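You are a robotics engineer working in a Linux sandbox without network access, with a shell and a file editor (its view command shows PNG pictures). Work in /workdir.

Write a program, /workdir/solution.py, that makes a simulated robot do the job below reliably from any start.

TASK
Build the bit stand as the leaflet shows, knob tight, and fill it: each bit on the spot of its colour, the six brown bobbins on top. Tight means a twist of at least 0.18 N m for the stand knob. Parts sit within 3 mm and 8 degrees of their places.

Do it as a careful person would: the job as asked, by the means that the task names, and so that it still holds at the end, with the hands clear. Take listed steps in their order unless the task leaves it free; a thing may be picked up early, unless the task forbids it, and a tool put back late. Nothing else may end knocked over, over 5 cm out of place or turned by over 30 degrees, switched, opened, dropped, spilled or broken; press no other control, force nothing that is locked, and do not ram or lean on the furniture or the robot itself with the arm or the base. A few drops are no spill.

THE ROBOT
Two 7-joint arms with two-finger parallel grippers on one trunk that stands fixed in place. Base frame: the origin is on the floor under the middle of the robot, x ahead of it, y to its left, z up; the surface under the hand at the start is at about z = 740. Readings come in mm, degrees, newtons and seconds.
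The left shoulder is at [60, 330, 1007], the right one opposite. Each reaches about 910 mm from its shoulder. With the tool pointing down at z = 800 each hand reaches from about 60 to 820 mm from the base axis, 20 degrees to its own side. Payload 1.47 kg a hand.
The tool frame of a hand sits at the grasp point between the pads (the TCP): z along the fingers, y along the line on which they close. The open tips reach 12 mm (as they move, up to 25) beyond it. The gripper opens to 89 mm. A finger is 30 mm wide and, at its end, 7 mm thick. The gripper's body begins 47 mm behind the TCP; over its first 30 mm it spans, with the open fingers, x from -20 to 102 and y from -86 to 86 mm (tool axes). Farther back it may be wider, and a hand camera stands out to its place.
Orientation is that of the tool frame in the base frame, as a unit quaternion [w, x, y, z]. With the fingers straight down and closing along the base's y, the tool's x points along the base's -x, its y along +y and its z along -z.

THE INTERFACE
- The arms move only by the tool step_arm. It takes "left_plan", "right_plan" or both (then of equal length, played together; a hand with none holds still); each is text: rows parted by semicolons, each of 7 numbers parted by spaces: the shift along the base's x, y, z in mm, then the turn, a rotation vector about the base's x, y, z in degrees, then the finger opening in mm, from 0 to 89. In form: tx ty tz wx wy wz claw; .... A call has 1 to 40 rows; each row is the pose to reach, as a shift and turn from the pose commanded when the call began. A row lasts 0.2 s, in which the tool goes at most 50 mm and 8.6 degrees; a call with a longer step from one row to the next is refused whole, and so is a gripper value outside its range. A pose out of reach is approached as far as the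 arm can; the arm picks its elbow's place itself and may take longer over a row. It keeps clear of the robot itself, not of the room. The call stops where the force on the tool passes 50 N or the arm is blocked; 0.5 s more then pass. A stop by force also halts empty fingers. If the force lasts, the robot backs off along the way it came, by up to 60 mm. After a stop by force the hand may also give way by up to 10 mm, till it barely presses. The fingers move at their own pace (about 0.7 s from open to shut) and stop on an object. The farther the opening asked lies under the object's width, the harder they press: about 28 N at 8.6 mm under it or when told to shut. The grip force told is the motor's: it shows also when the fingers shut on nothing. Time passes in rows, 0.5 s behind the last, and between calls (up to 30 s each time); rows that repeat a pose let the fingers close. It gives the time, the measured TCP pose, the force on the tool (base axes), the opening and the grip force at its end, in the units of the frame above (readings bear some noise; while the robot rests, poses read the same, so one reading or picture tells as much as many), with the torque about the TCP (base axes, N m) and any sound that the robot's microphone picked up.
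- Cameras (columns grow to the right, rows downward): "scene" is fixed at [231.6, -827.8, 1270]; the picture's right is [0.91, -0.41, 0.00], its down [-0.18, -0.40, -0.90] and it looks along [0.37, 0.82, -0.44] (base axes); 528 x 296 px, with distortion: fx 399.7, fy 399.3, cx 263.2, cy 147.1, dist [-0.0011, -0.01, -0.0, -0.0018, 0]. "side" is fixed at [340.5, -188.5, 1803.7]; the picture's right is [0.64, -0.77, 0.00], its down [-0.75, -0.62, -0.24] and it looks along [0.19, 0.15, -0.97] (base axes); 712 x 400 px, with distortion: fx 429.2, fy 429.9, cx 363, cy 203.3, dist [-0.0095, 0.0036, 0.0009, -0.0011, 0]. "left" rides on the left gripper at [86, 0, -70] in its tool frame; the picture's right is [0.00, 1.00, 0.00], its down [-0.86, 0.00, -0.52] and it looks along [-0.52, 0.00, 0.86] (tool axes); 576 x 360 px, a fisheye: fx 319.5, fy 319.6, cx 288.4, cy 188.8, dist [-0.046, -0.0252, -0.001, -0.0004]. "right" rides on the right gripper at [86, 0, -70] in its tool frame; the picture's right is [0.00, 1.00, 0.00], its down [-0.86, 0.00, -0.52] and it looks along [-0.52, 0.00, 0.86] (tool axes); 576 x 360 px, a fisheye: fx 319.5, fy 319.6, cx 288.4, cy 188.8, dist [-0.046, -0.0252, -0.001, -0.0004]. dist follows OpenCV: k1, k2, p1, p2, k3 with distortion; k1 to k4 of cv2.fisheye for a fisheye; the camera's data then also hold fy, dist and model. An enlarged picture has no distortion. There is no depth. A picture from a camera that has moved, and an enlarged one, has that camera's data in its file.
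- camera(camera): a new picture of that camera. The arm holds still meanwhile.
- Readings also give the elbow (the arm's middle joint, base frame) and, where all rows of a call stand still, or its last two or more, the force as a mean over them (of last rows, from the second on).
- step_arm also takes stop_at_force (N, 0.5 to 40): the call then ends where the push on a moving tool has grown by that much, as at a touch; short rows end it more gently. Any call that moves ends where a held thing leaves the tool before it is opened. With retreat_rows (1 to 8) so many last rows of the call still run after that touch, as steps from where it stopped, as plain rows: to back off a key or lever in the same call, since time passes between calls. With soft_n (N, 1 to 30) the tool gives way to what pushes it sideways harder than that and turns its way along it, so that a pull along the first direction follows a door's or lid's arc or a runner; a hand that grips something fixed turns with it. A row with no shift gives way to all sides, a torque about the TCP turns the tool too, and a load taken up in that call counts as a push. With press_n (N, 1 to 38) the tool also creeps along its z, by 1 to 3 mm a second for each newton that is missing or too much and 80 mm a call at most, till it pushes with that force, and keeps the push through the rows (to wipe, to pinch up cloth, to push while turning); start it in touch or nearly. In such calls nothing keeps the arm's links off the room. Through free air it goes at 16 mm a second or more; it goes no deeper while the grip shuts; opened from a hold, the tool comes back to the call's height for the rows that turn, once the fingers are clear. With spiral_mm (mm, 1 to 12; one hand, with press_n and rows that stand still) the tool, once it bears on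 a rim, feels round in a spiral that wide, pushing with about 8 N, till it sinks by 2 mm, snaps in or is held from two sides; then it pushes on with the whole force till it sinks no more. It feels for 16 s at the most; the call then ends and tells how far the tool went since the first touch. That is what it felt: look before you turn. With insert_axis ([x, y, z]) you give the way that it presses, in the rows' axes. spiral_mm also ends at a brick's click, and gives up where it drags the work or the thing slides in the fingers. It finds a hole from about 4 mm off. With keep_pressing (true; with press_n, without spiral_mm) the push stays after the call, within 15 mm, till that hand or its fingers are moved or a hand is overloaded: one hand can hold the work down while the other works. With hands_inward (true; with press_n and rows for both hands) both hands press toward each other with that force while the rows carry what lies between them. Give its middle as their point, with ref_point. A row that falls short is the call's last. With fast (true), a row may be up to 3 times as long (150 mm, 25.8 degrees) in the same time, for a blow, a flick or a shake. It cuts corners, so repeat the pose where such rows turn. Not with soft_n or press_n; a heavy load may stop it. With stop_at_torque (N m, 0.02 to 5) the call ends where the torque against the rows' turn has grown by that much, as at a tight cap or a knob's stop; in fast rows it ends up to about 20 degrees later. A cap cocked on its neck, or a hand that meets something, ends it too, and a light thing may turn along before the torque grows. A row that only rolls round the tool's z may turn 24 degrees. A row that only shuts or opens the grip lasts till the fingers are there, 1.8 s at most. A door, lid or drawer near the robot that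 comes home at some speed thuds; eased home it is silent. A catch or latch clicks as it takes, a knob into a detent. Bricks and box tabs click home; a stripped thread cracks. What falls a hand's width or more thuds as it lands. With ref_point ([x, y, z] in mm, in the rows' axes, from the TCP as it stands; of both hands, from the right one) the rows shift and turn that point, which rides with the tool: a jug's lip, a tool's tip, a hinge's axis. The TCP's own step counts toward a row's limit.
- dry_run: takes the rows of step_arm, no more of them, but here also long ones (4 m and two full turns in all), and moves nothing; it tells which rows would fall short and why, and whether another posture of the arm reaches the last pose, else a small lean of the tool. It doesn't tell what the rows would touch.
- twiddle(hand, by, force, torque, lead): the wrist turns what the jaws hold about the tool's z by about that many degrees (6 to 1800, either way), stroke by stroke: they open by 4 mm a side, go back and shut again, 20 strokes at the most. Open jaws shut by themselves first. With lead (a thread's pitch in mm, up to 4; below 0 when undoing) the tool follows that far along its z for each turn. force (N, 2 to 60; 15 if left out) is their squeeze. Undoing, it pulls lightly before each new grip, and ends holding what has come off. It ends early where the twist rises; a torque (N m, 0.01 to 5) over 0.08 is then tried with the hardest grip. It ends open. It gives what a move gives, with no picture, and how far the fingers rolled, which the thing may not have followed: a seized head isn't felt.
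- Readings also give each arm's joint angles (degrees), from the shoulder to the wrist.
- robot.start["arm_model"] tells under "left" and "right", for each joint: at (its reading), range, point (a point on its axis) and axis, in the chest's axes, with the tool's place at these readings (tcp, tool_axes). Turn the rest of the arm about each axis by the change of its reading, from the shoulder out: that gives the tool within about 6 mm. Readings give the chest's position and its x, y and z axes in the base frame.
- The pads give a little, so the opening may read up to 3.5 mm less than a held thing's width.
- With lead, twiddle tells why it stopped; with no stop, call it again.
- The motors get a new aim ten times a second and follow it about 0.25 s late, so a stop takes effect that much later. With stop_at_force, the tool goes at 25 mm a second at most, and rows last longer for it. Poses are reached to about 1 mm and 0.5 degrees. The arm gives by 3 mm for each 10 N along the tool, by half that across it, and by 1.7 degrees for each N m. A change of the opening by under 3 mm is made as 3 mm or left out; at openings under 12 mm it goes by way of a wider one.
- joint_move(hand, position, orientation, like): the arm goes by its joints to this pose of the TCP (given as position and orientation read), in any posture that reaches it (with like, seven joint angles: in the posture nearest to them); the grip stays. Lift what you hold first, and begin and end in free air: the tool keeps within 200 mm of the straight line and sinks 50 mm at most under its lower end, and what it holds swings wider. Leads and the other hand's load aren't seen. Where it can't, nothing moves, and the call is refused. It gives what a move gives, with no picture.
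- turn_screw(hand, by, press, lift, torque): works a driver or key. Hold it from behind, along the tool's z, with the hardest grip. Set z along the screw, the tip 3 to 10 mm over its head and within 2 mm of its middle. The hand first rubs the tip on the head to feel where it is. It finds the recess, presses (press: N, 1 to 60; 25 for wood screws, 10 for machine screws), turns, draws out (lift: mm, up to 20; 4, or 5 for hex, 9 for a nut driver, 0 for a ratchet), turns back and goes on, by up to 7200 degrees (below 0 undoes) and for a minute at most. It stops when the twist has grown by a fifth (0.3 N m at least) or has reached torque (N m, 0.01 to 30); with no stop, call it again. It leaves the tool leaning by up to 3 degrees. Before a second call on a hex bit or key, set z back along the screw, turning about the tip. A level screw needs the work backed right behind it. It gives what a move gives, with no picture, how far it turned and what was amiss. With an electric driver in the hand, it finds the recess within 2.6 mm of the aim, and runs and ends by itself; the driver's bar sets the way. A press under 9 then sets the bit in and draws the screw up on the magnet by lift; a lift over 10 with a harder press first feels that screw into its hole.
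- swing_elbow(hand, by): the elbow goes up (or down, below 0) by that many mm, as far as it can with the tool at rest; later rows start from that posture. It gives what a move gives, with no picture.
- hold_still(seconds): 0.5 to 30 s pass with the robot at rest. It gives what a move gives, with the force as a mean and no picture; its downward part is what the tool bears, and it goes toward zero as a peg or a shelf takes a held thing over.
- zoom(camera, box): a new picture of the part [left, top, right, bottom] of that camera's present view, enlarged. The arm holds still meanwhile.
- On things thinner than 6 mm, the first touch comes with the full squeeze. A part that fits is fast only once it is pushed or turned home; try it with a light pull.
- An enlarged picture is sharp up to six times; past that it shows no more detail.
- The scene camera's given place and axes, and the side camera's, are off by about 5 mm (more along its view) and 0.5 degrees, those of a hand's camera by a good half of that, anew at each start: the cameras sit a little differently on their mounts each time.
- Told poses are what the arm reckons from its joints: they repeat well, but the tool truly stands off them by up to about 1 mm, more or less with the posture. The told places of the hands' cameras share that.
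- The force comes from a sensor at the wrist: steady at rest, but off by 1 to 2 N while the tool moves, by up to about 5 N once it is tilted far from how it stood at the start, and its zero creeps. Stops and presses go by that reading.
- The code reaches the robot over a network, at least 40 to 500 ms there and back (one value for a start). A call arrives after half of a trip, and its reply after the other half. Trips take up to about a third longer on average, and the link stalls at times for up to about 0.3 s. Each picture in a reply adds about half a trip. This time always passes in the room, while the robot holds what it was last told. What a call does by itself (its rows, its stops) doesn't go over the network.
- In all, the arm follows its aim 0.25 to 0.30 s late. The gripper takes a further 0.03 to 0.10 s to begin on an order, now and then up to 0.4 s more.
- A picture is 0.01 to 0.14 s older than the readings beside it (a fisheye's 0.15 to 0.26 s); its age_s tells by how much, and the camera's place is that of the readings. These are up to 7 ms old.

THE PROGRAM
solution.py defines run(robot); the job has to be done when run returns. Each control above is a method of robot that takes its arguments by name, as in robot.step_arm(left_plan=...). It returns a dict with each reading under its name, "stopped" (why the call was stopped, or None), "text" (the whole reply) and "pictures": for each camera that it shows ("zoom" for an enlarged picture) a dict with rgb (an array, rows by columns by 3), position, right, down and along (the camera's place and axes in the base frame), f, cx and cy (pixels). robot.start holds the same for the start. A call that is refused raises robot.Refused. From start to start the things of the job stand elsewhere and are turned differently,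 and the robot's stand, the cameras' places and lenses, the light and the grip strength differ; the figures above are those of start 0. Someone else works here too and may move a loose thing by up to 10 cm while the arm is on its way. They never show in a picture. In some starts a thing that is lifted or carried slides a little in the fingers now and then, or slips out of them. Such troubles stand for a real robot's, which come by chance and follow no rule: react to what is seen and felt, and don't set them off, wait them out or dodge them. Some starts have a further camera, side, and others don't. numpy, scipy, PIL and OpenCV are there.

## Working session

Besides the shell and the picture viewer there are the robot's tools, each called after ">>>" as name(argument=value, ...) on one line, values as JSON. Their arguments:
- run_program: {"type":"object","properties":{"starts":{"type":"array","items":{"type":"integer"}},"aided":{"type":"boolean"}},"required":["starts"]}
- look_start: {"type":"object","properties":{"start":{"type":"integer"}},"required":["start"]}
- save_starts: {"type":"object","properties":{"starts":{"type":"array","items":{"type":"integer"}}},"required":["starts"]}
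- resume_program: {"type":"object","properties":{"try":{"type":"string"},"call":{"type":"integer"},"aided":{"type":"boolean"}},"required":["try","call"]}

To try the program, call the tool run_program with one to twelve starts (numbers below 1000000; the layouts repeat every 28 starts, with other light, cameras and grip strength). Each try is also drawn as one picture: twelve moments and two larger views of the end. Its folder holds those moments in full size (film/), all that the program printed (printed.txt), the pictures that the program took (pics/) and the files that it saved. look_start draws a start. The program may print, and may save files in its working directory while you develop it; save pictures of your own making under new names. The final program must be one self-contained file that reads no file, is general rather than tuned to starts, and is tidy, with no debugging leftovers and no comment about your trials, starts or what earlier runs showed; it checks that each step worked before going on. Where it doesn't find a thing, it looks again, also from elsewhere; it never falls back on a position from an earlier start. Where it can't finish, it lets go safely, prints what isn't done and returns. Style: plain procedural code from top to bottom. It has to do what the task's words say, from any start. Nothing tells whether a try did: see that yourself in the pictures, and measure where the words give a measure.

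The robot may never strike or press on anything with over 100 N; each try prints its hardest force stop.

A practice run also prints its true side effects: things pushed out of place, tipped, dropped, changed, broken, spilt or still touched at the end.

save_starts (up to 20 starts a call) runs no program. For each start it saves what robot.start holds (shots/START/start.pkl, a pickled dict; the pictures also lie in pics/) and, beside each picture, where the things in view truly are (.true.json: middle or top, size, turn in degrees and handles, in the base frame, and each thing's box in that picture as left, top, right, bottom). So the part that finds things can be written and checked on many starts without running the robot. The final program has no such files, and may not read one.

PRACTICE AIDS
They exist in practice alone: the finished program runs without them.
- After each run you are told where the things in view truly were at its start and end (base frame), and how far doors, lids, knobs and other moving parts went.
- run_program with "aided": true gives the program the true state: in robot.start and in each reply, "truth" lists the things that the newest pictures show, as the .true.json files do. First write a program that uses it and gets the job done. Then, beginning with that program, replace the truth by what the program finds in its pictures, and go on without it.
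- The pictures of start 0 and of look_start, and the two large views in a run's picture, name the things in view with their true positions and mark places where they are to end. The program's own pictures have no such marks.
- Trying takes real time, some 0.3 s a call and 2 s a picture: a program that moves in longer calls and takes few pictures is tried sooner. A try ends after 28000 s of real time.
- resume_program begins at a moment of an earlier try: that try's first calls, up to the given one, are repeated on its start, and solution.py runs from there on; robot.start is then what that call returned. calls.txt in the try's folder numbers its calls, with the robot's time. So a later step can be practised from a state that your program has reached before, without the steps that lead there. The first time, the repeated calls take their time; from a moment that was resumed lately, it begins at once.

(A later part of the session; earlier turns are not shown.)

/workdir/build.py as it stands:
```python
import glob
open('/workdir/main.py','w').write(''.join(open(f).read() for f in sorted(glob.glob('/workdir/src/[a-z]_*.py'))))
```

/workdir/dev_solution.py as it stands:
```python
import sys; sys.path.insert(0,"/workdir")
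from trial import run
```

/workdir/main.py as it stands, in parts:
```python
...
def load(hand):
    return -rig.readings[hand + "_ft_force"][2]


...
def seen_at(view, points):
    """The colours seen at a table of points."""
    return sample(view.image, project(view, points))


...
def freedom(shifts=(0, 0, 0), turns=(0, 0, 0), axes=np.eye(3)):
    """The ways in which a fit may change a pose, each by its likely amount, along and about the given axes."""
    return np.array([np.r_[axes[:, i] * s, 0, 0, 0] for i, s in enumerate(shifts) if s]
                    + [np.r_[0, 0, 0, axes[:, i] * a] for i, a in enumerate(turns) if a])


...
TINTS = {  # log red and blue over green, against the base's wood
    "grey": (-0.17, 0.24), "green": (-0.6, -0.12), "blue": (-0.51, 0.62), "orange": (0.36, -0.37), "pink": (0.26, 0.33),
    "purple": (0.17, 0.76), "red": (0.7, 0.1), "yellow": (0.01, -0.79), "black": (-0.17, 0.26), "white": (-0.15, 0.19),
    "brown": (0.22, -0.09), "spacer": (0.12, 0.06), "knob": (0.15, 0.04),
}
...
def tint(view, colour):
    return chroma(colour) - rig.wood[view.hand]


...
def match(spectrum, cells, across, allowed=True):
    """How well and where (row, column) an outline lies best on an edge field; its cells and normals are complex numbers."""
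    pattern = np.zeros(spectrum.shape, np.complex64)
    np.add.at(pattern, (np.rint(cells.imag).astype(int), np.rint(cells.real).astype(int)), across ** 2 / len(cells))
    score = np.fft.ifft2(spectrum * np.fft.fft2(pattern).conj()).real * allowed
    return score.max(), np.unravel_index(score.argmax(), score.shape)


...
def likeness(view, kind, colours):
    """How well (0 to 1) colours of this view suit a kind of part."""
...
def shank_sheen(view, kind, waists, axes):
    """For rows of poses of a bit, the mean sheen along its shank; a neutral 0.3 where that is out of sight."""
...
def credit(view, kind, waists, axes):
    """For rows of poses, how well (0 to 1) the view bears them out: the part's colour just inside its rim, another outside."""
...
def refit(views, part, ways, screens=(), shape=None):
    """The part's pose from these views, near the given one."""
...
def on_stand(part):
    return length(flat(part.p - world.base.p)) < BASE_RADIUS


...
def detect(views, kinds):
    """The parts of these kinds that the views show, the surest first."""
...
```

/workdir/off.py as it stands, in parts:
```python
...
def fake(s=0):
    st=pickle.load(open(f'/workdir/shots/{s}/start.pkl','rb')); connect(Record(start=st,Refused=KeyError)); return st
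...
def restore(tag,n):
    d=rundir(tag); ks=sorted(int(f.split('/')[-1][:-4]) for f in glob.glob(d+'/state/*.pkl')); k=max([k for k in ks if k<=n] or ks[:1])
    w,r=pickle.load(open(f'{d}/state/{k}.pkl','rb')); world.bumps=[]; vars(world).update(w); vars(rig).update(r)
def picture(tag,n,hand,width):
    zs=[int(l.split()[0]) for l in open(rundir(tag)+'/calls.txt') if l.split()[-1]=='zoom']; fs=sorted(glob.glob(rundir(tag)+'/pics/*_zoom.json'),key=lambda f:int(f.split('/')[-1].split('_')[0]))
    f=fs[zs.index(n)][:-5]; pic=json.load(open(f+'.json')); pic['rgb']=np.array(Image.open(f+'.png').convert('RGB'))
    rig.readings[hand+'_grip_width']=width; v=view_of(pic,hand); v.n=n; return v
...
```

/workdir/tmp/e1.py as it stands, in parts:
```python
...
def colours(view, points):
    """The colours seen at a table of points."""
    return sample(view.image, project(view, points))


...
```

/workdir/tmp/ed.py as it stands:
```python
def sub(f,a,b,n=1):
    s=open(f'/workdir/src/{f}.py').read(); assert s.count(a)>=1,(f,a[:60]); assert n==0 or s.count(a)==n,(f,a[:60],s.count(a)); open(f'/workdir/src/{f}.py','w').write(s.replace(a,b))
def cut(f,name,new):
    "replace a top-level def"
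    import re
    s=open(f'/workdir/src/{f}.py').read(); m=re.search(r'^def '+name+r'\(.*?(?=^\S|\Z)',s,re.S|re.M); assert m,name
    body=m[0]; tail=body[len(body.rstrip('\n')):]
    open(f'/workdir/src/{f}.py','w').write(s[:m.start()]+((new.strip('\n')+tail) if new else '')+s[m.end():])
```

View /workdir/tmp/m.png

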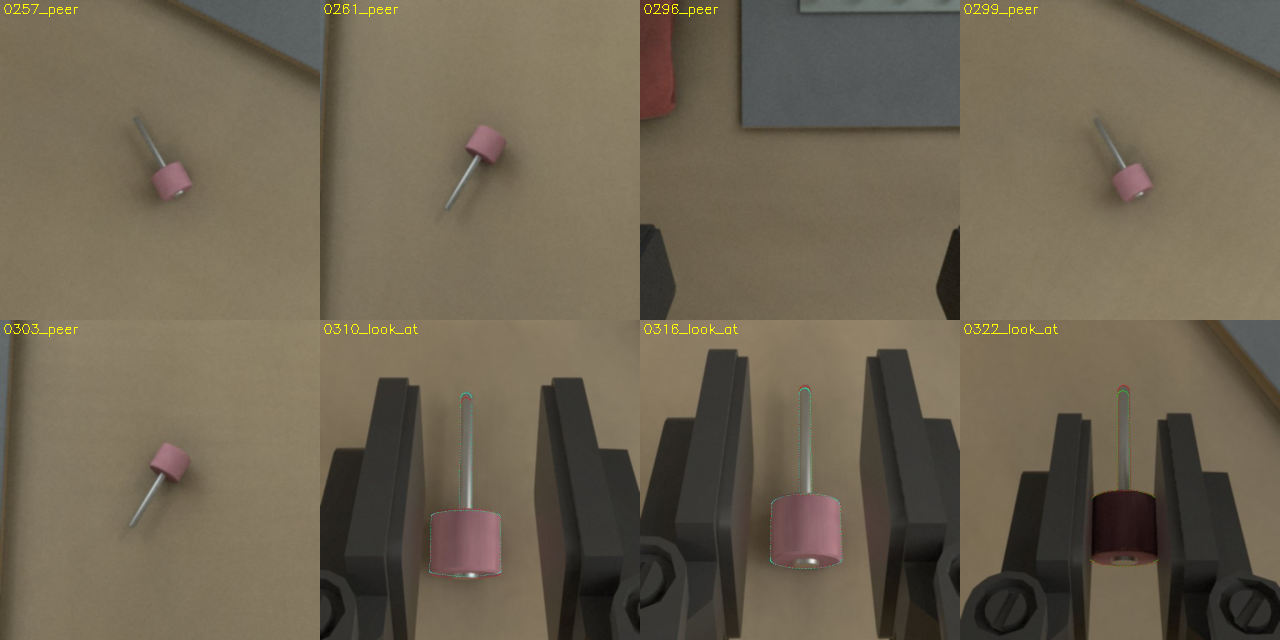

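```bash
cd /workdir && sed -n 136,403p src/e_scene.py
```

```text
# ---------------------------------------------------------------- finding the loose parts

TILTS = ((0, 1), (12, 10), (23, 24), (37, 24), (55, 45), (76, 72), (90, 72), (110, 72), (130, 45), (155, 18), (180, 1))
AXES = np.vstack([UP * np.cos(np.radians(tilt)) + ring(np.sin(np.radians(tilt)), 0, count=count) for tilt, count in TILTS])


def depth_below(kind, axis):
    """How far the part reaches below its waist when its axis points this way."""
    z, radius = np.vstack(PROFILES[kind]).T
    slope = np.asarray(axis)[..., 2:]
    return np.max(radius * np.sqrt(np.maximum(1 - slope ** 2, 0)) - z * slope, -1)


def girth(kind):
    return 2 * PROFILES[kind][-1][:, 1].max()


def along_ray(view, pixel, z):
    ray = np.append((pixel - view.centre) / view.f, 1) @ view.axes
    return view.eye + np.multiply.outer((z - view.eye[2]) / ray[2], ray)


def bodies(part):
    return [placed(part, points) for points, _ in SHAPES[part.kind]]


def likeness(view, kind, colours):
    """How well (0 to 1) colours of this view suit a kind of part."""
    spread = 0.15 if kind in SEATS else 0.08 + 0.1 * length(np.subtract(TINTS[kind], TINTS["grey"]))
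    darkest, lightest = SHADES.get(kind, (-1.2, 0.7))
    if kind in SEATS and length(tint(view, view.backdrop)) < 0.15:  # the bare table is of a like tint, but paler
        lightest = -0.2
    light = (colours - view.backdrop).mean(-1)
    return np.exp(-0.5 * (length(tint(view, colours) - TINTS[kind]) / spread) ** 4) * (light > darkest) * (light < lightest)


def sheen(middle, one_side, other_side):
    """How much (0 to 1) the middle looks like a steel shank between its sides."""
    brighter = np.maximum(middle[..., 2] - np.maximum(one_side[..., 2], other_side[..., 2]), 0)
    unlike = np.sqrt(np.maximum(np.sum((middle - one_side) * (middle - other_side), -1), 0))
    return np.maximum(brighter / (brighter + 0.08), 0.6 * unlike / (unlike + 0.15))


def peaks(values, size, least):
    rows, columns = np.nonzero((values == cv2.dilate(values, np.ones((size, size)))) & (values > least))
    return np.c_[columns, rows]


def patch_hints(likes):
    """Patches of a part's colour."""
    for kind, like in likes.items():
        core = 8 if kind in SEATS else 3
        like = cv2.morphologyEx(like, cv2.MORPH_CLOSE, np.ones((1, 1) if kind == "grey" else (8, 8)))
        patch = cv2.GaussianBlur(like, (0, 0), core) - cv2.GaussianBlur(like, (0, 0), 3 * core + 3)
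        yield from ((kind, pixel) for pixel in peaks(patch, 11, 0.4))


def disc_hints(image, likes):
    """Grey discs: the grey bit on its head shows nothing else."""
    spokes = grid(np.arange(-13, 14), np.arange(-13, 14)) @ [1j, 1]
    rim = (np.abs(np.abs(spokes) - girth("grey") / 2) < 0.8) * np.exp(2j * np.angle(spokes))
    rim, disc, field = rim / np.abs(rim).sum(), np.abs(spokes) < 9, edge_field(image, 0.7)
    roundness = cv2.filter2D(field[..., 0], -1, rim.real) + cv2.filter2D(field[..., 1], -1, rim.imag)
    grey = cv2.filter2D(likes["grey"], -1, disc / disc.sum()) > 0.85
    yield from (("grey", pixel) for pixel in peaks(roundness * grey, 11, 0.35))


def shank_hints(image, likes):
    """Heads at the ends of bright thin lines."""
    ways, lines = heading(np.arange(0, 180, 6))[:, :2], []
    for x, y in ways:
        shifts = [np.array([[1, 0, k * y], [0, 1, -k * x]]) for k in (-3, 3)]
        sides = [cv2.warpAffine(image, shift, image.shape[1::-1], borderMode=cv2.BORDER_REPLICATE) for shift in shifts]
        stroke = cv2.line(np.zeros((27, 27), np.float32), *((round(13 + k * x), round(13 + k * y)) for k in (-12, 12)), 1)
        lines.append(cv2.filter2D(sheen(image, *sides), -1, stroke / stroke.sum()))
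    lines = np.array(lines)
    for column, row in peaks(lines.max(0), 13, 0.45):
        for side in (-1, 1):
            path = [column, row] + side * np.outer(np.arange(17, 25), ways[lines[:, row, column].argmax()])
            yield from ((kind, path.mean(0)) for kind in HEADS if sample(likes[kind], path[None]).mean() > 0.5)


def hints(view):
    """Kinds and pixels of possible parts, from the picture scaled to a pixel per mm."""
    scale = length(along_ray(view, view.centre, world.table + 15) - view.eye) / view.f
    image = cv2.resize(view.image, None, fx=scale, fy=scale, interpolation=cv2.INTER_AREA)
    likes = {kind: likeness(view, kind, image).astype(np.float32) for kind in TINTS}
    found = [*patch_hints(likes), *disc_hints(image, likes), *shank_hints(image, likes)]
    return [(kind, (pixel + 0.5) / scale - 0.5) for kind, pixel in found]


def shank_sheen(view, kind, waists, axes):
    """For rows of poses of a bit, the mean sheen along its shank; a neutral 0.3 where that is out of sight."""
    heights = np.r_[-8, -4, np.linspace(3, HEADS[kind][0][0] - 2, 10)] - WAIST[kind]
    line = waists[:, None] + heights[:, None] * axes[:, None]
    across = np.cross(axes, unit(view.eye - waists))
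    pixels = [project(view, line + k * unit(across)[:, None]) for k in (0, -3, 3)]
    facing = np.sum(axes * unit(view.eye - waists), 1, keepdims=True)
    bare = (heights[-1] + 2 - heights) * length(across)[:, None] > facing * girth(kind) / 2
    marks = np.where(bare & inside(view, pixels[0]), sheen(*(sample(view.image, row) for row in pixels)), 0.3)
    return marks[:, 2:].mean(1) * (1 - 0.7 * marks[:, :2].min(1) ** 2)


def credit(view, kind, waists, axes):
    """For rows of poses, how well (0 to 1) the view bears them out: the part's colour just inside its rim, another outside."""
    z, radius = np.vstack(PROFILES[kind][kind in HEADS:]).T
    sight = frame(waists - view.eye)
    around = (sight @ ring(1, 0, count=16).T).transpose(0, 2, 1)
    slope = np.sum(around * axes[:, None], -1, keepdims=True)
    k = np.argmax(z * slope + radius * np.sqrt(np.maximum(1 - slope ** 2, 0)), -1)[..., None]
    rim = z[k] * axes[:, None] + radius[k] * unit(around - slope * axes[:, None])
    rim, around = (np.hstack([v, (v + np.roll(v, 1, 1)) / 2]) for v in (rim, around))
    pixels = [project(view, waists[:, None] + rim + step * around) for step in (-1.6, 1.6)]
    inner, outer = (sample(view.image, row) for row in pixels)
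    contrast = length(inner - outer)
    marks = (0.15 + 0.85 * likeness(view, kind, inner)) * contrast / (contrast + 0.15)
    marks *= 1 - 0.5 * likeness(view, kind, outer) * (kind != "grey")
    head = np.where(inside(view, pixels[1]), marks, 0.25).mean(1)
    return np.sqrt(head * (0.15 + 0.85 * shank_sheen(view, kind, waists, axes))) if kind in HEADS else head


def floors_at(view, pixel):
    """The heights on which a part at this pixel could rest."""
    tier_top = world.base.p[2] + SEATS["tier"] + TIER_SOCKETS[0, 2]
    off_axis = length(flat(along_ray(view, pixel, tier_top + 7) - world.base.p)) if job_of("tier").done else np.inf
    return [ground(along_ray(view, pixel, world.table + 20))] * int(off_axis > 38) + [tier_top] * int(off_axis < 65)


def best_poses(views, kind, pixel, floor):
    """The likeliest way in which a part could rest near this pixel of the first view, and others of much the same outline."""
    slant = np.abs(AXES[:, 2])
    odds = np.where((slant < 0.4) | (slant == 1) | (kind == "spacer"), 1, 0.8)
    waists, axes = along_ray(views[0], pixel, floor + depth_below(kind, AXES)) + 4 * flat(AXES) * (kind == "knob"), AXES
    for final in (False, True):
        score = np.mean([credit(view, kind, waists, axes) for view in views], 0) * odds
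        if not final:
            chosen = np.r_[np.argsort(-score)[:10], np.argsort(-score * (slant > 0.6))[:6 * (kind in SEATS)], 0, -1]
            shifts = np.vstack([0 * UP, ring(0.09 * girth(kind), 0, count=8), ring(0.2 * girth(kind), 0, count=14)])
            waists = (waists[chosen, None] + shifts).reshape(-1, 3)
            axes, odds = (np.repeat(v[chosen], len(shifts), 0) for v in (axes, odds))
    along = axes @ axes[score.argmax()]
    rivals = [np.abs(along) < 0.6] * (kind in SEATS) + [along < 0] * (kind == "knob")
    best = [np.argmax(score * among) for among in [True] + rivals]
    return [Record(kind=kind, p=waists[i], R=frame(axes[i]), score=score[i]) for i in best]


def tilting(part, angle):
    """A part's freedom to tilt; the tier's turn about its axis counts as well."""
    return freedom(turns=(angle, angle, angle * (part.kind == "tier")), axes=part.R)


def across_sight(view, part, shift, tilt, depth=0):
    """A part's freedom to shift across the line of sight, to tilt, and to shift along that line."""
    return np.vstack([freedom((shift, shift, depth), axes=frame(part.p - view.eye)), tilting(part, tilt)])


def refit(views, part, ways, screens=(), shape=None):
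    """The part's pose from these views, near the given one."""
    facing = unit(np.mean([view.eye for view in views], 0) - part.p) @ part.R[:, 2]
    faces = [(height, radius) for side, height, radius in FACES.get(part.kind, []) if side * facing > 0.4]
    rings = [(ring(radius, height - WAIST[part.kind]), 4 + i) for i, (height, radius) in enumerate(faces)]
    p, R, score = fit(views, (shape or SHAPES[part.kind]) + rings, part.p, part.R, ways, screens)
    return Record(kind=part.kind, p=p, R=R, score=score)


def same_place(one, another):
    """Whether two guesses claim the same head or the same shank."""
    middles = [placed(part, PROFILES[part.kind][0][:, 0].mean() * UP) for part in (one, another)]
    reach = 0.35 * (girth(one.kind) + girth(another.kind))
    return length(flat(one.p - another.p)) < reach or (
        length(flat(middles[0] - middles[1])) < 14 and abs(np.cross(one.R[:, 2], another.R[:, 2])[2]) < 0.15
        and abs(np.cross(one.R[:, 2], middles[0] - middles[1])[2]) < 3 and one.R[:, 2] @ another.R[:, 2] < 0)


def tier_guesses(view):
    """For every tilt against the line of sight, the pose of the tier in which its outline lies best on the view's edges."""
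    scale = length(along_ray(view, view.centre, world.table) - view.eye) / view.f / 2
    field = edge_field(cv2.resize(view.image, None, fx=scale, fy=scale, interpolation=cv2.INTER_AREA), 1) @ [1, 1j]
    spectrum = np.fft.fft2(field.astype(np.complex64), [32 * (side // 32 + 2) for side in field.shape])
    (disc, _), hub = SHAPES["tier"][:2]
    for tilt in range(0, 181, 12):
        R = turn([0, tilt, 0])
        points, normals = outline(OVERHEAD, [(disc, 1 if tilt < 90 else 3), hub], np.zeros(3), R)
        score, cell, size, phase = max(
            ((*match(spectrum, points @ [1, -1j, 0] * size * phase, normals @ [1, 1j] * phase), size, phase)
             for size in (0.52, 0.57, 0.63) for phase in np.exp(2j * np.pi * np.arange(30) / 30)), key=lambda entry: entry[0])
        pixel = (np.flip(cell) + 0.5) / scale - 0.5
        ray = np.append(pixel - view.centre, view.f) @ view.axes
        R = frame(ray, [phase.real, phase.imag, 0] @ view.axes) @ OVERHEAD.axes @ R
        p = view.eye + ray * scale / size
        if length(flat(p - world.base.p)) > BASE_RADIUS:
            p = along_ray(view, pixel, ground(p) + depth_below("tier", R[:, 2]))
        yield Record(kind="tier", p=p, R=R, score=score, view=view)


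def measure_tier(views, guess, depth, angles=range(0, 60, 12)):
    """The tier's pose near a guess from one of these views, which may be this far off along the line of sight."""
    views = [guess.view] + [view for view in showing(views, guess.p) if view.hand == guess.view.hand and view is not guess.view]
    ways = across_sight(guess.view, guess, 4, 5, depth)
    tier = max((refit(views, changed(guess, R=guess.R @ spin(angle)), ways) for angle in angles), key=lambda tier: tier.score)
    tier = refit(views, tier, across_sight(guess.view, tier, 3, 4, 2))
    above_table = tier.p[2] - depth_below("tier", tier.R[:, 2]) > world.table - 12
    return changed(tier, score=(tier.score + 0.15) * above_table, view=guess.view)


def find_tier(views):
    """The tier is looked for flat and off the base, by the rim of its disc; after a setback, also in any other pose."""
    p, R = match_flat(views, [(ring(45, 0, count=90), 0)], world.table + 18, [0], length(flat(MAP - world.base.p)) > 110)
    found = [measure_tier(views, Record(kind="tier", p=p + (WAIST["tier"] - 11) * UP, R=R, view=view), 3)
             for view in showing(views, p)[:1]]
    if job_of("tier").setbacks and not any(tier.score > 0.75 for tier in found):
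        guesses = sorted((guess for view in views for guess in tier_guesses(view)), key=lambda guess: -guess.score)
        fits = [measure_tier(views, guess, 7, [0]) for guess in guesses[:16 + 3 * len(views)]]
        tier = measure_tier(views, max(fits, key=lambda tier: tier.score), 3)
        found += [tier] * int(tier.score > 0.58)
    return [Record(kind="tier", p=tier.p, R=tier.R, score=tier.score) for tier in found]


def mean_credit(views, part):
    return np.mean([credit(view, part.kind, part.p[None], part.R[None, :, 2]) for view in views])


def wholeness(views, part):
    """How well (0 to 1) the part's outline lies on edges all the way round."""
    traces = [(view, *outline(view, SHAPES[part.kind], part.p, part.R)) for view in views]
    clarity = np.concatenate([edge_profiles(*trace, 1).max(1) for trace in traces if len(trace[1])] or [[0]])
    return np.exp(np.log(clarity + 0.05).mean())


def on_stand(part):
    return length(flat(part.p - world.base.p)) < BASE_RADIUS


def certainty(views, part):
    """How sure (0 to 1) a fitted guess is. A grey head has the mat's colour, so it takes an unbroken outline to tell one.
    The green bit's shank slopes and so looks dull; but off the stand nothing else has the colour of its head."""
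    looks = mean_credit(views, part)
    if part.kind == "grey":
        return min(wholeness(views, part), looks + 0.12) + 0.03
    return np.sqrt(part.score * looks) + 0.1 * (part.kind == "green" and not on_stand(part))


def explained(view, kind, pixel):
    """Whether this pixel shows a part of this kind that is fitted already."""
    return any(covers(hull(view, bodies(part)[-1]), pixel[None])[0] for part in fitted() if part.kind == kind)


def detect(views, kinds):
    """The parts of these kinds that the views show, the surest first."""
    guesses = []
    for view in views:
        for kind, pixel in hints(view):
            if kind not in kinds or not inside(view, pixel, 8) or explained(view, kind, pixel):
                continue
            for floor in floors_at(view, pixel):
                point = along_ray(view, pixel, floor + 7)
                if on_map(point) and not behind_leaflet(point):
                    seeing = [view] + [v for v in showing_whole(views, point, 18) if v is not view and v.hand == view.hand]
                    guesses += [(guess, seeing) for guess in best_poses(seeing, kind, pixel, floor)]
    parts = find_tier(views) if "tier" in kinds and views else []
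    for guess, seeing in sorted(guesses, key=lambda entry: -entry[0].score):
        if guess.score > 0.3 and not any(same_place(part, guess) and part.score > 0.65 and part.kind in HEADS for part in parts):
            shift, tilt = (2.5, 10) if guess.kind in SEATS else (1.5, 6)
            part = refit(seeing, guess, across_sight(seeing[0], guess, shift, tilt, 4 * (len(seeing) > 1)))
            parts.append(changed(part, score=certainty(seeing, part)))
    parts.sort(key=lambda part: -part.score)
    return [part for i, part in enumerate(parts) if part.score > 0.45 and not any(same_place(part, surer) for surer in parts[:i])]
```

```bash
cd /workdir && sed -n 1,75p src/c_eye.py; grep -n "TINTS\|SHADES" -A4 src/d_models.py | head -30; cat > t93.py <<'E'
from off import *
import main as M
fake(0); tag='31_83'; restore(tag,252)
for pair in ((257,261),(299,303)):
    hand='left'
    views=[picture(tag,n,hand,89) for n in pair]
    for p in detect(views,{'pink'}):
        print(p.kind,p.p,p.R[:,2],round(p.score,2),'fit',round(refit(views,p,freedom((.1,.1,.1))).score,2),'credit',[credit(v,p.kind,p.p[None],p.R[None,:,2]) for v in views],'sheen',[shank_sheen(v,p.kind,p.p[None],p.R[None,:,2]) for v in views])
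        for v in views:
            c=seen_at(v,p.p[None]); print(tint(v,c),TINTS['pink'],likeness(v,'pink',c),v.backdrop,tint(v,v.backdrop))
E
python t93.py
```

```text
# ---------------------------------------------------------------- hand cameras

CAMERA_AT = np.array([86.3, 0.0, -69.8])
CAMERA_AXES = frame([-0.517, 0, 0.856], [0, 1, 0])


def camera_pose(eye, target, outward):
    """The tool pose that puts the camera at eye, looking at target, with the fingers on the side opposite to outward."""
    along = unit(target - eye)
    R = frame(along, np.cross(along, outward)) @ CAMERA_AXES.T
    return eye - R @ CAMERA_AT, R


def look(hand, target, span, wait=0.6):
    """An enlarged picture that shows about span mm around the target."""
    if wait:
        command("hold_still", seconds=wait)
    p, R = pose(hand)
    lens = rig.lens[hand]
    x, y, z = ray = (R.T @ (target - p) - CAMERA_AT - rig.offset[hand][:3]) @ CAMERA_AXES
    angle = np.arctan2(np.hypot(x, y), z)
    radius = lens["f"] * angle * (1 + lens["dist"][0] * angle ** 2 + lens["dist"][1] * angle ** 4)
    half = int(np.clip(lens["f"] * np.arctan(span / 2 / length(ray)), 40, 170))
    height, width = lens["rgb"].shape[:2]
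    middle = np.clip([lens["cx"], lens["cy"]] + radius * unit([x, y]), half, [width - half, height - half])
    u, v = (int(c) for c in middle)
    picture = command("zoom", camera=hand, box=[u - half, v - half, u + half, v + half])["pictures"]["zoom"]
    return view_of(picture, hand)


def view_of(picture, hand):
    image = np.log(cv2.GaussianBlur(picture["rgb"].astype(np.float32), (0, 0), 0.9) + 12)
    tool = frame(picture["along"], np.array(picture["right"])) @ CAMERA_AXES.T
    view = mounted(Record(hand=hand, image=image, backdrop=np.median(image[::8, ::8], (0, 1)), f=picture["f"], tool=tool,
                          centre=np.array([picture["cx"], picture["cy"]]), tcp=picture["position"] - tool @ CAMERA_AT))
    clear = np.ones(image.shape[:2], np.uint8)
    for points, _ in finger_shape(opening(hand)):
        finger = np.vstack([points, points + [0, 10 * np.sign(points[0, 1]), -30]])
        cv2.fillConvexPoly(clear, cv2.convexHull(project(view, view.tcp + finger @ tool.T).astype(np.int32)), 0)
    view.clear = cv2.erode(clear, np.ones((5, 5)))
    return view


def mounted(view, offset=None):
    """The view from a camera that sits off its told place by a shift and a turn in the tool's axes."""
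    offset = rig.offset[view.hand] if offset is None else offset
    return changed(view, eye=view.tcp + view.tool @ (CAMERA_AT + offset[:3]), axes=(view.tool @ turn(offset[3:]) @ CAMERA_AXES).T)


def project(view, points):
    c = (points - view.eye) @ view.axes.T
    return c[..., :2] / np.maximum(c[..., 2:], 1) * view.f + view.centre


def inside(view, pixels, margin=3):
    """Whether pixels lie in the picture and clear of the fingers."""
    nearest = np.clip(pixels, margin, np.array(view.clear.shape[::-1]) - 1 - margin)
    return (nearest == pixels).all(-1) & (view.clear[nearest[..., 1].astype(int), nearest[..., 0].astype(int)] > 0)


def sample(image, pixels):
    pixels = pixels.astype(np.float32)
    return cv2.remap(image, pixels[..., 0], pixels[..., 1], cv2.INTER_LINEAR, borderMode=cv2.BORDER_REPLICATE)


def seen_at(view, points):
    """The colours seen at a table of points."""
    return sample(view.image, project(view, points))


# ---------------------------------------------------------------- fitting a shape's outline to pictures
# A shape is a list of convex parts (points, rank). A part of rank above 0 hides the outlines of parts of no higher rank.

44:SHADES = {  # least and most log brightness, against the picture's median
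45-    "grey": (-0.6, 0.25), "white": (0.25, 2), "black": (-3, -0.55), "brown": (-1.2, 0.5), "spacer": (-3, 0.1), "knob": (-3, 0.1),
46-}
47:TINTS = {  # log red and blue over green, against the base's wood
48-    "grey": (-0.17, 0.24), "green": (-0.6, -0.12), "blue": (-0.51, 0.62), "orange": (0.36, -0.37), "pink": (0.26, 0.33),
49-    "purple": (0.17, 0.76), "red": (0.7, 0.1), "yellow": (0.01, -0.79), "black": (-0.17, 0.26), "white": (-0.15, 0.19),
50-    "brown": (0.22, -0.09), "spacer": (0.12, 0.06), "knob": (0.15, 0.04),
51-}
pink [388.4  132.27 749.17] [-0.5  -0.87 -0.07] 0.53 fit 0.54 credit [array([0.35]), array([0.71])] sheen [array([0.2], dtype=float32), array([0.79], dtype=float32)]
[[[0.25 0.32]]] (0.26, 0.33) [[1.]] [4.65 4.53 4.28] [-0.02  0.  ]
[[[0.25 0.32]]] (0.26, 0.33) [[1.]] [4.7  4.58 4.32] [-0.02 -0.  ]
pink [388.23 132.25 749.31] [-0.5  -0.87 -0.07] 0.53 fit 0.53 credit [array([0.35]), array([0.71])] sheen [array([0.22], dtype=float32), array([0.81], dtype=float32)]
[[[0.26 0.32]]] (0.26, 0.33) [[1.]] [4.68 4.57 4.31] [-0.02 -0.  ]
[[[0.27 0.32]]] (0.26, 0.33) [[1.]] [4.71 4.59 4.33] [-0.02 -0.  ]
```

```bash
cd /workdir && cat > t94.py <<'E'
"scores of the part that is planned on, by ground"
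import glob,re,sys,collections,numpy as np
S=collections.defaultdict(list); low=[]
for run in sys.argv[1:]:
  for d in sorted(glob.glob(f'runs/{run}_start*')):
    n=0; looks=0
    for l in open(d+'/log.txt'):
        m=re.match(r'=== .* call (\d+)',l)
        if m: n=int(m[1]); looks=0
        if l.startswith('   stock'): looks+=1
        m=re.match(r'   plan_fitting \S+ <kind=(\w+) p=\[(.*?)\].*?score=([\d.]+)',l)
        if m:
            p=np.array(m[2].split(),float); S[m[1],'table' if p[0]<455 else 'mat'].append(float(m[3]))
            if float(m[3])<.6 or looks>2: low.append((d[5:],n,m[1],p.round().tolist(),float(m[3]),looks))
for k in sorted(S): v=np.array(S[k]); print(k,len(v),v.min(),np.percentile(v,10).round(2),np.median(v).round(2))
for x in low: print(x)
E
python t94.py 031 024
```

```text
('black', 'mat') 35 0.64 0.71 0.78
('black', 'table') 6 0.71 0.71 0.76
('blue', 'mat') 35 0.65 0.68 0.76
('blue', 'table') 14 0.71 0.74 0.77
('brown', 'mat') 231 0.57 0.67 0.78
('brown', 'table') 2 0.76 0.77 0.79
('green', 'mat') 33 0.54 0.61 0.72
('green', 'table') 2 0.72 0.73 0.76
('grey', 'mat') 28 0.55680805 0.63 0.68
('grey', 'table') 11 0.6417077 0.64 0.74
('knob', 'mat') 22 0.68 0.69 0.72
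('orange', 'mat') 61 0.59 0.72 0.77
('orange', 'table') 8 0.7 0.7 0.73
('pink', 'mat') 35 0.61 0.65 0.74
('pink', 'table') 18 0.53 0.57 0.62
('purple', 'mat') 32 0.59 0.61 0.73
('purple', 'table') 5 0.71 0.72 0.74
('red', 'mat') 40 0.58 0.65 0.8
('red', 'table') 2 0.73 0.74 0.76
('spacer', 'mat') 22 0.56 0.57 0.62
('spacer', 'table') 7 0.63 0.63 0.64
('tier', 'mat') 19 0.84 0.85 0.87
('tier', 'table') 4 0.73 0.74 0.78
('white', 'mat') 48 0.58 0.7 0.75
('white', 'table') 6 0.66 0.66 0.7
('yellow', 'mat') 41 0.56 0.7 0.79
('yellow', 'table') 3 0.7 0.71 0.75
('031_start50', 219, 'orange', [636.0, 170.0, 761.0], 0.73, 3)
('031_start50', 263, 'orange', [638.0, 168.0, 761.0], 0.72, 3)
('031_start53', 1074, 'brown', [686.0, -224.0, 760.0], 0.57, 1)
('031_start68', 74, 'grey', [741.0, 80.0, 760.0], 0.6638074, 4)
('031_start68', 567, 'red', [592.0, 224.0, 789.0], 0.59, 1)
('031_start68', 606, 'purple', [541.0, 95.0, 760.0], 0.59, 1)
('031_start72', 550, 'yellow', [635.0, 347.0, 776.0], 0.59, 1)
('031_start77', 1107, 'brown', [731.0, -256.0, 759.0], 0.59, 1)
('031_start82', 316, 'white', [657.0, 290.0, 760.0], 0.59, 2)
('031_start82', 354, 'white', [661.0, 292.0, 760.0], 0.58, 1)
('031_start83', 252, 'pink', [388.0, 132.0, 748.0], 0.53, 4)
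('031_start83', 252, 'pink', [383.0, 133.0, 748.0], 0.53, 4)
('031_start83', 628, 'spacer', [465.0, -218.0, 764.0], 0.58, 1)
('031_start83', 800, 'brown', [561.0, -140.0, 757.0], 0.59, 1)
('031_start83', 800, 'brown', [564.0, -139.0, 755.0], 0.59, 1)
('024_start14', 298, 'orange', [788.0, 114.0, 747.0], 0.78, 3)
('024_start14', 323, 'orange', [788.0, 116.0, 747.0], 0.75, 3)
('024_start14', 361, 'orange', [789.0, 115.0, 747.0], 0.73, 3)
('024_start14', 386, 'orange', [789.0, 118.0, 747.0], 0.74, 3)
('024_start15', 67, 'grey', [680.0, 172.0, 760.0], 0.56823134, 1)
('024_start15', 79, 'grey', [681.0, 172.0, 760.0], 0.55680805, 1)
('024_start15', 1481, 'brown', [566.0, -191.0, 755.0], 0.57, 1)
('024_start15', 1573, 'brown', [566.0, -192.0, 755.0], 0.58, 1)
('024_start16', 971, 'spacer', [549.0, -269.0, 764.0], 0.59, 1)
('024_start17', 353, 'pink', [384.0, 17.0, 748.0], 0.59, 1)
('024_start17', 751, 'spacer', [477.0, -233.0, 765.0], 0.57, 1)
('024_start17', 751, 'spacer', [476.0, -229.0, 765.0], 0.57, 1)
('024_start17', 751, 'spacer', [480.0, -233.0, 765.0], 0.57, 1)
('024_start17', 814, 'tier', [373.0, -105.0, 788.0], 0.79, 3)
('024_start19', 379, 'pink', [619.0, 284.0, 761.0], 0.61, 3)
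('024_start21', 1067, 'brown', [678.0, -251.0, 757.0], 0.67, 3)
('024_start22', 631, 'spacer', [560.0, -309.0, 764.0], 0.59, 1)
('024_start22', 1088, 'brown', [734.0, -101.0, 756.0], 0.73, 3)
('024_start23', 181, 'green', [717.0, 184.0, 759.0], 0.55, 2)
('024_start23', 230, 'green', [765.0, 301.0, 758.0], 0.59, 1)
('024_start23', 553, 'yellow', [794.0, 412.0, 761.0], 0.81, 3)
('024_start23', 792, 'spacer', [610.0, -209.0, 764.0], 0.56, 2)
('024_start23', 1422, 'orange', [576.0, 118.0, 804.0], 0.59, 1)
('024_start23', 1579, 'red', [678.0, 88.0, 807.0], 0.58, 1)
('024_start23', 1579, 'red', [678.0, 88.0, 807.0], 0.58, 1)
('024_start23', 1635, 'yellow', [679.0, 48.0, 807.0], 0.56, 1)
('024_start24', 656, 'spacer', [452.0, -266.0, 759.0], 0.64, 7)
('024_start24', 877, 'spacer', [452.0, -265.0, 759.0], 0.63, 3)
('024_start24', 947, 'spacer', [452.0, -265.0, 759.0], 0.65, 5)
('024_start24', 1032, 'spacer', [452.0, -265.0, 759.0], 0.64, 3)
('024_start25', 487, 'green', [643.0, 147.0, 762.0], 0.54, 5)
('024_start25', 1005, 'spacer', [540.0, -307.0, 764.0], 0.59, 1)
```

```bash
cd /workdir && cat > t95.py <<'E'
import pickle,glob,sys,numpy as np,collections
import main as M
np.set_printoptions(precision=1,suppress=True)
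for run in sys.argv[1:]:
  for d in sorted(glob.glob(f'runs/{run}_start*')):
    fs=sorted(glob.glob(d+'/state/*.pkl'),key=lambda f:int(f.split('/')[-1][:-4]))
    if not fs: continue
    w,r=pickle.load(open(fs[0],'rb'))
    print(d[5:],[(int(p.p[0]),int(p.p[1]),round(float(p.score),2)) for p in w['parts'] if p.kind=='pink'],[(int(p.p[0]),int(p.p[1]),round(float(p.score),2)) for p in w['parts'] if p.kind=='spacer'][:3])
E
python t95.py 031 024 022
```

```text
031_start50 [(614, 154, 0.58)] [(562, -309, 0.77)]
031_start51 [(644, 253, 0.75)] [(611, -214, 0.6)]
031_start52 [(755, 129, 0.81), (557, -25, 0.48)] [(451, -265, 0.73)]
031_start53 [(719, 156, 0.82)] [(540, -307, 0.74)]
031_start68 [(605, 61, 0.71), (551, -48, 0.45)] [(481, -293, 0.66)]
031_start70 [(731, 147, 0.81)] [(490, -302, 0.73)]
031_start71 [(539, 190, 0.83), (573, 29, 0.49)] [(468, -314, 0.61)]
031_start72 [(744, 126, 0.83)] [(548, -265, 0.7)]
031_start74 [(774, 104, 0.8), (550, -24, 0.51)] [(563, -307, 0.66)]
031_start77 [(785, 112, 0.76), (592, -47, 0.46)] [(586, -319, 0.62)]
031_start82 [(686, 122, 0.72), (558, 17, 0.47)] [(539, -258, 0.66)]
031_start83 [(557, 127, 0.78)] [(462, -221, 0.72)]
024_start14 [(730, 147, 0.82), (550, -23, 0.49), (550, -47, 0.48)] [(491, -303, 0.66)]
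024_start15 [(540, 189, 0.84)] [(470, -313, 0.65)]
024_start16 [(745, 126, 0.83), (558, -47, 0.45)] [(551, -267, 0.68)]
024_start17 [(754, -27, 0.78), (549, -25, 0.5)] [(477, -232, 0.62)]
024_start18 [(773, 103, 0.79), (558, -46, 0.45)] [(562, -308, 0.71)]
024_start19 [(675, 266, 0.82), (553, 68, 0.46)] []
024_start20 [(727, 74, 0.79)] [(546, -294, 0.78)]
024_start21 [(787, 113, 0.73), (594, -44, 0.46)] [(588, -316, 0.66)]
024_start22 [(615, 155, 0.57)] [(559, -309, 0.58)]
024_start23 [(646, 254, 0.76)] []
024_start24 [(755, 128, 0.8)] [(450, -269, 0.58)]
024_start25 [(719, 155, 0.8)] [(540, -307, 0.57)]
022_start28 [(556, 90, 0.86)] [(534, -286, 0.76)]
022_start29 [(732, 9, 0.76)] [(493, -304, 0.64)]
022_start30 [(684, 130, 0.82)] [(490, -309, 0.71)]
022_start31 [(657, 160, 0.69), (550, -24, 0.51), (550, -48, 0.46)] [(523, -274, 0.7)]
022_start32 [(618, 177, 0.75)] [(520, -301, 0.63)]
022_start33 [(738, 201, 0.83)] [(432, -257, 0.74)]
022_start34 [(733, 158, 0.79), (550, -24, 0.5), (550, -48, 0.47)] [(559, -309, 0.56)]
022_start35 [(629, 57, 0.78)] [(504, -314, 0.67)]
022_start36 [(768, 119, 0.81)] [(505, -310, 0.69)]
022_start37 [(694, 241, 0.8), (573, -61, 0.46)] [(537, -259, 0.66)]
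022_start38 [(603, 160, 0.66)] [(562, -307, 0.64)]
022_start39 [(731, 192, 0.84)] [(513, -235, 0.72)]
```

```bash
cd /workdir/tmp && cat > e134.py <<'E'
from ed import *
sub('e_scene','''    The green bit's shank slopes and so looks dull; but off the stand nothing else has the colour of its head."""''',
'''    The green bit's shank looks dull and the pink head faint against wood; but off the stand nothing else has their colours."""''')
sub('e_scene','''0.1 * (part.kind == "green" and not on_stand(part))''','''0.1 * (part.kind in ("green", "pink") and not on_stand(part))''')
E
python e134.py; cd ..; python build.py; awk 'length>130' main.py; python t93.py | grep pink | cut -c1-60; cp dev_solution.py solution.py; cat opt.json
```

```text
pink [388.4  132.27 749.17] [-0.5  -0.87 -0.07] 0.63 fit 0.5
pink [388.23 132.25 749.31] [-0.5  -0.87 -0.07] 0.63 fit 0.5
{"real":6500,"setbacks":18}
```

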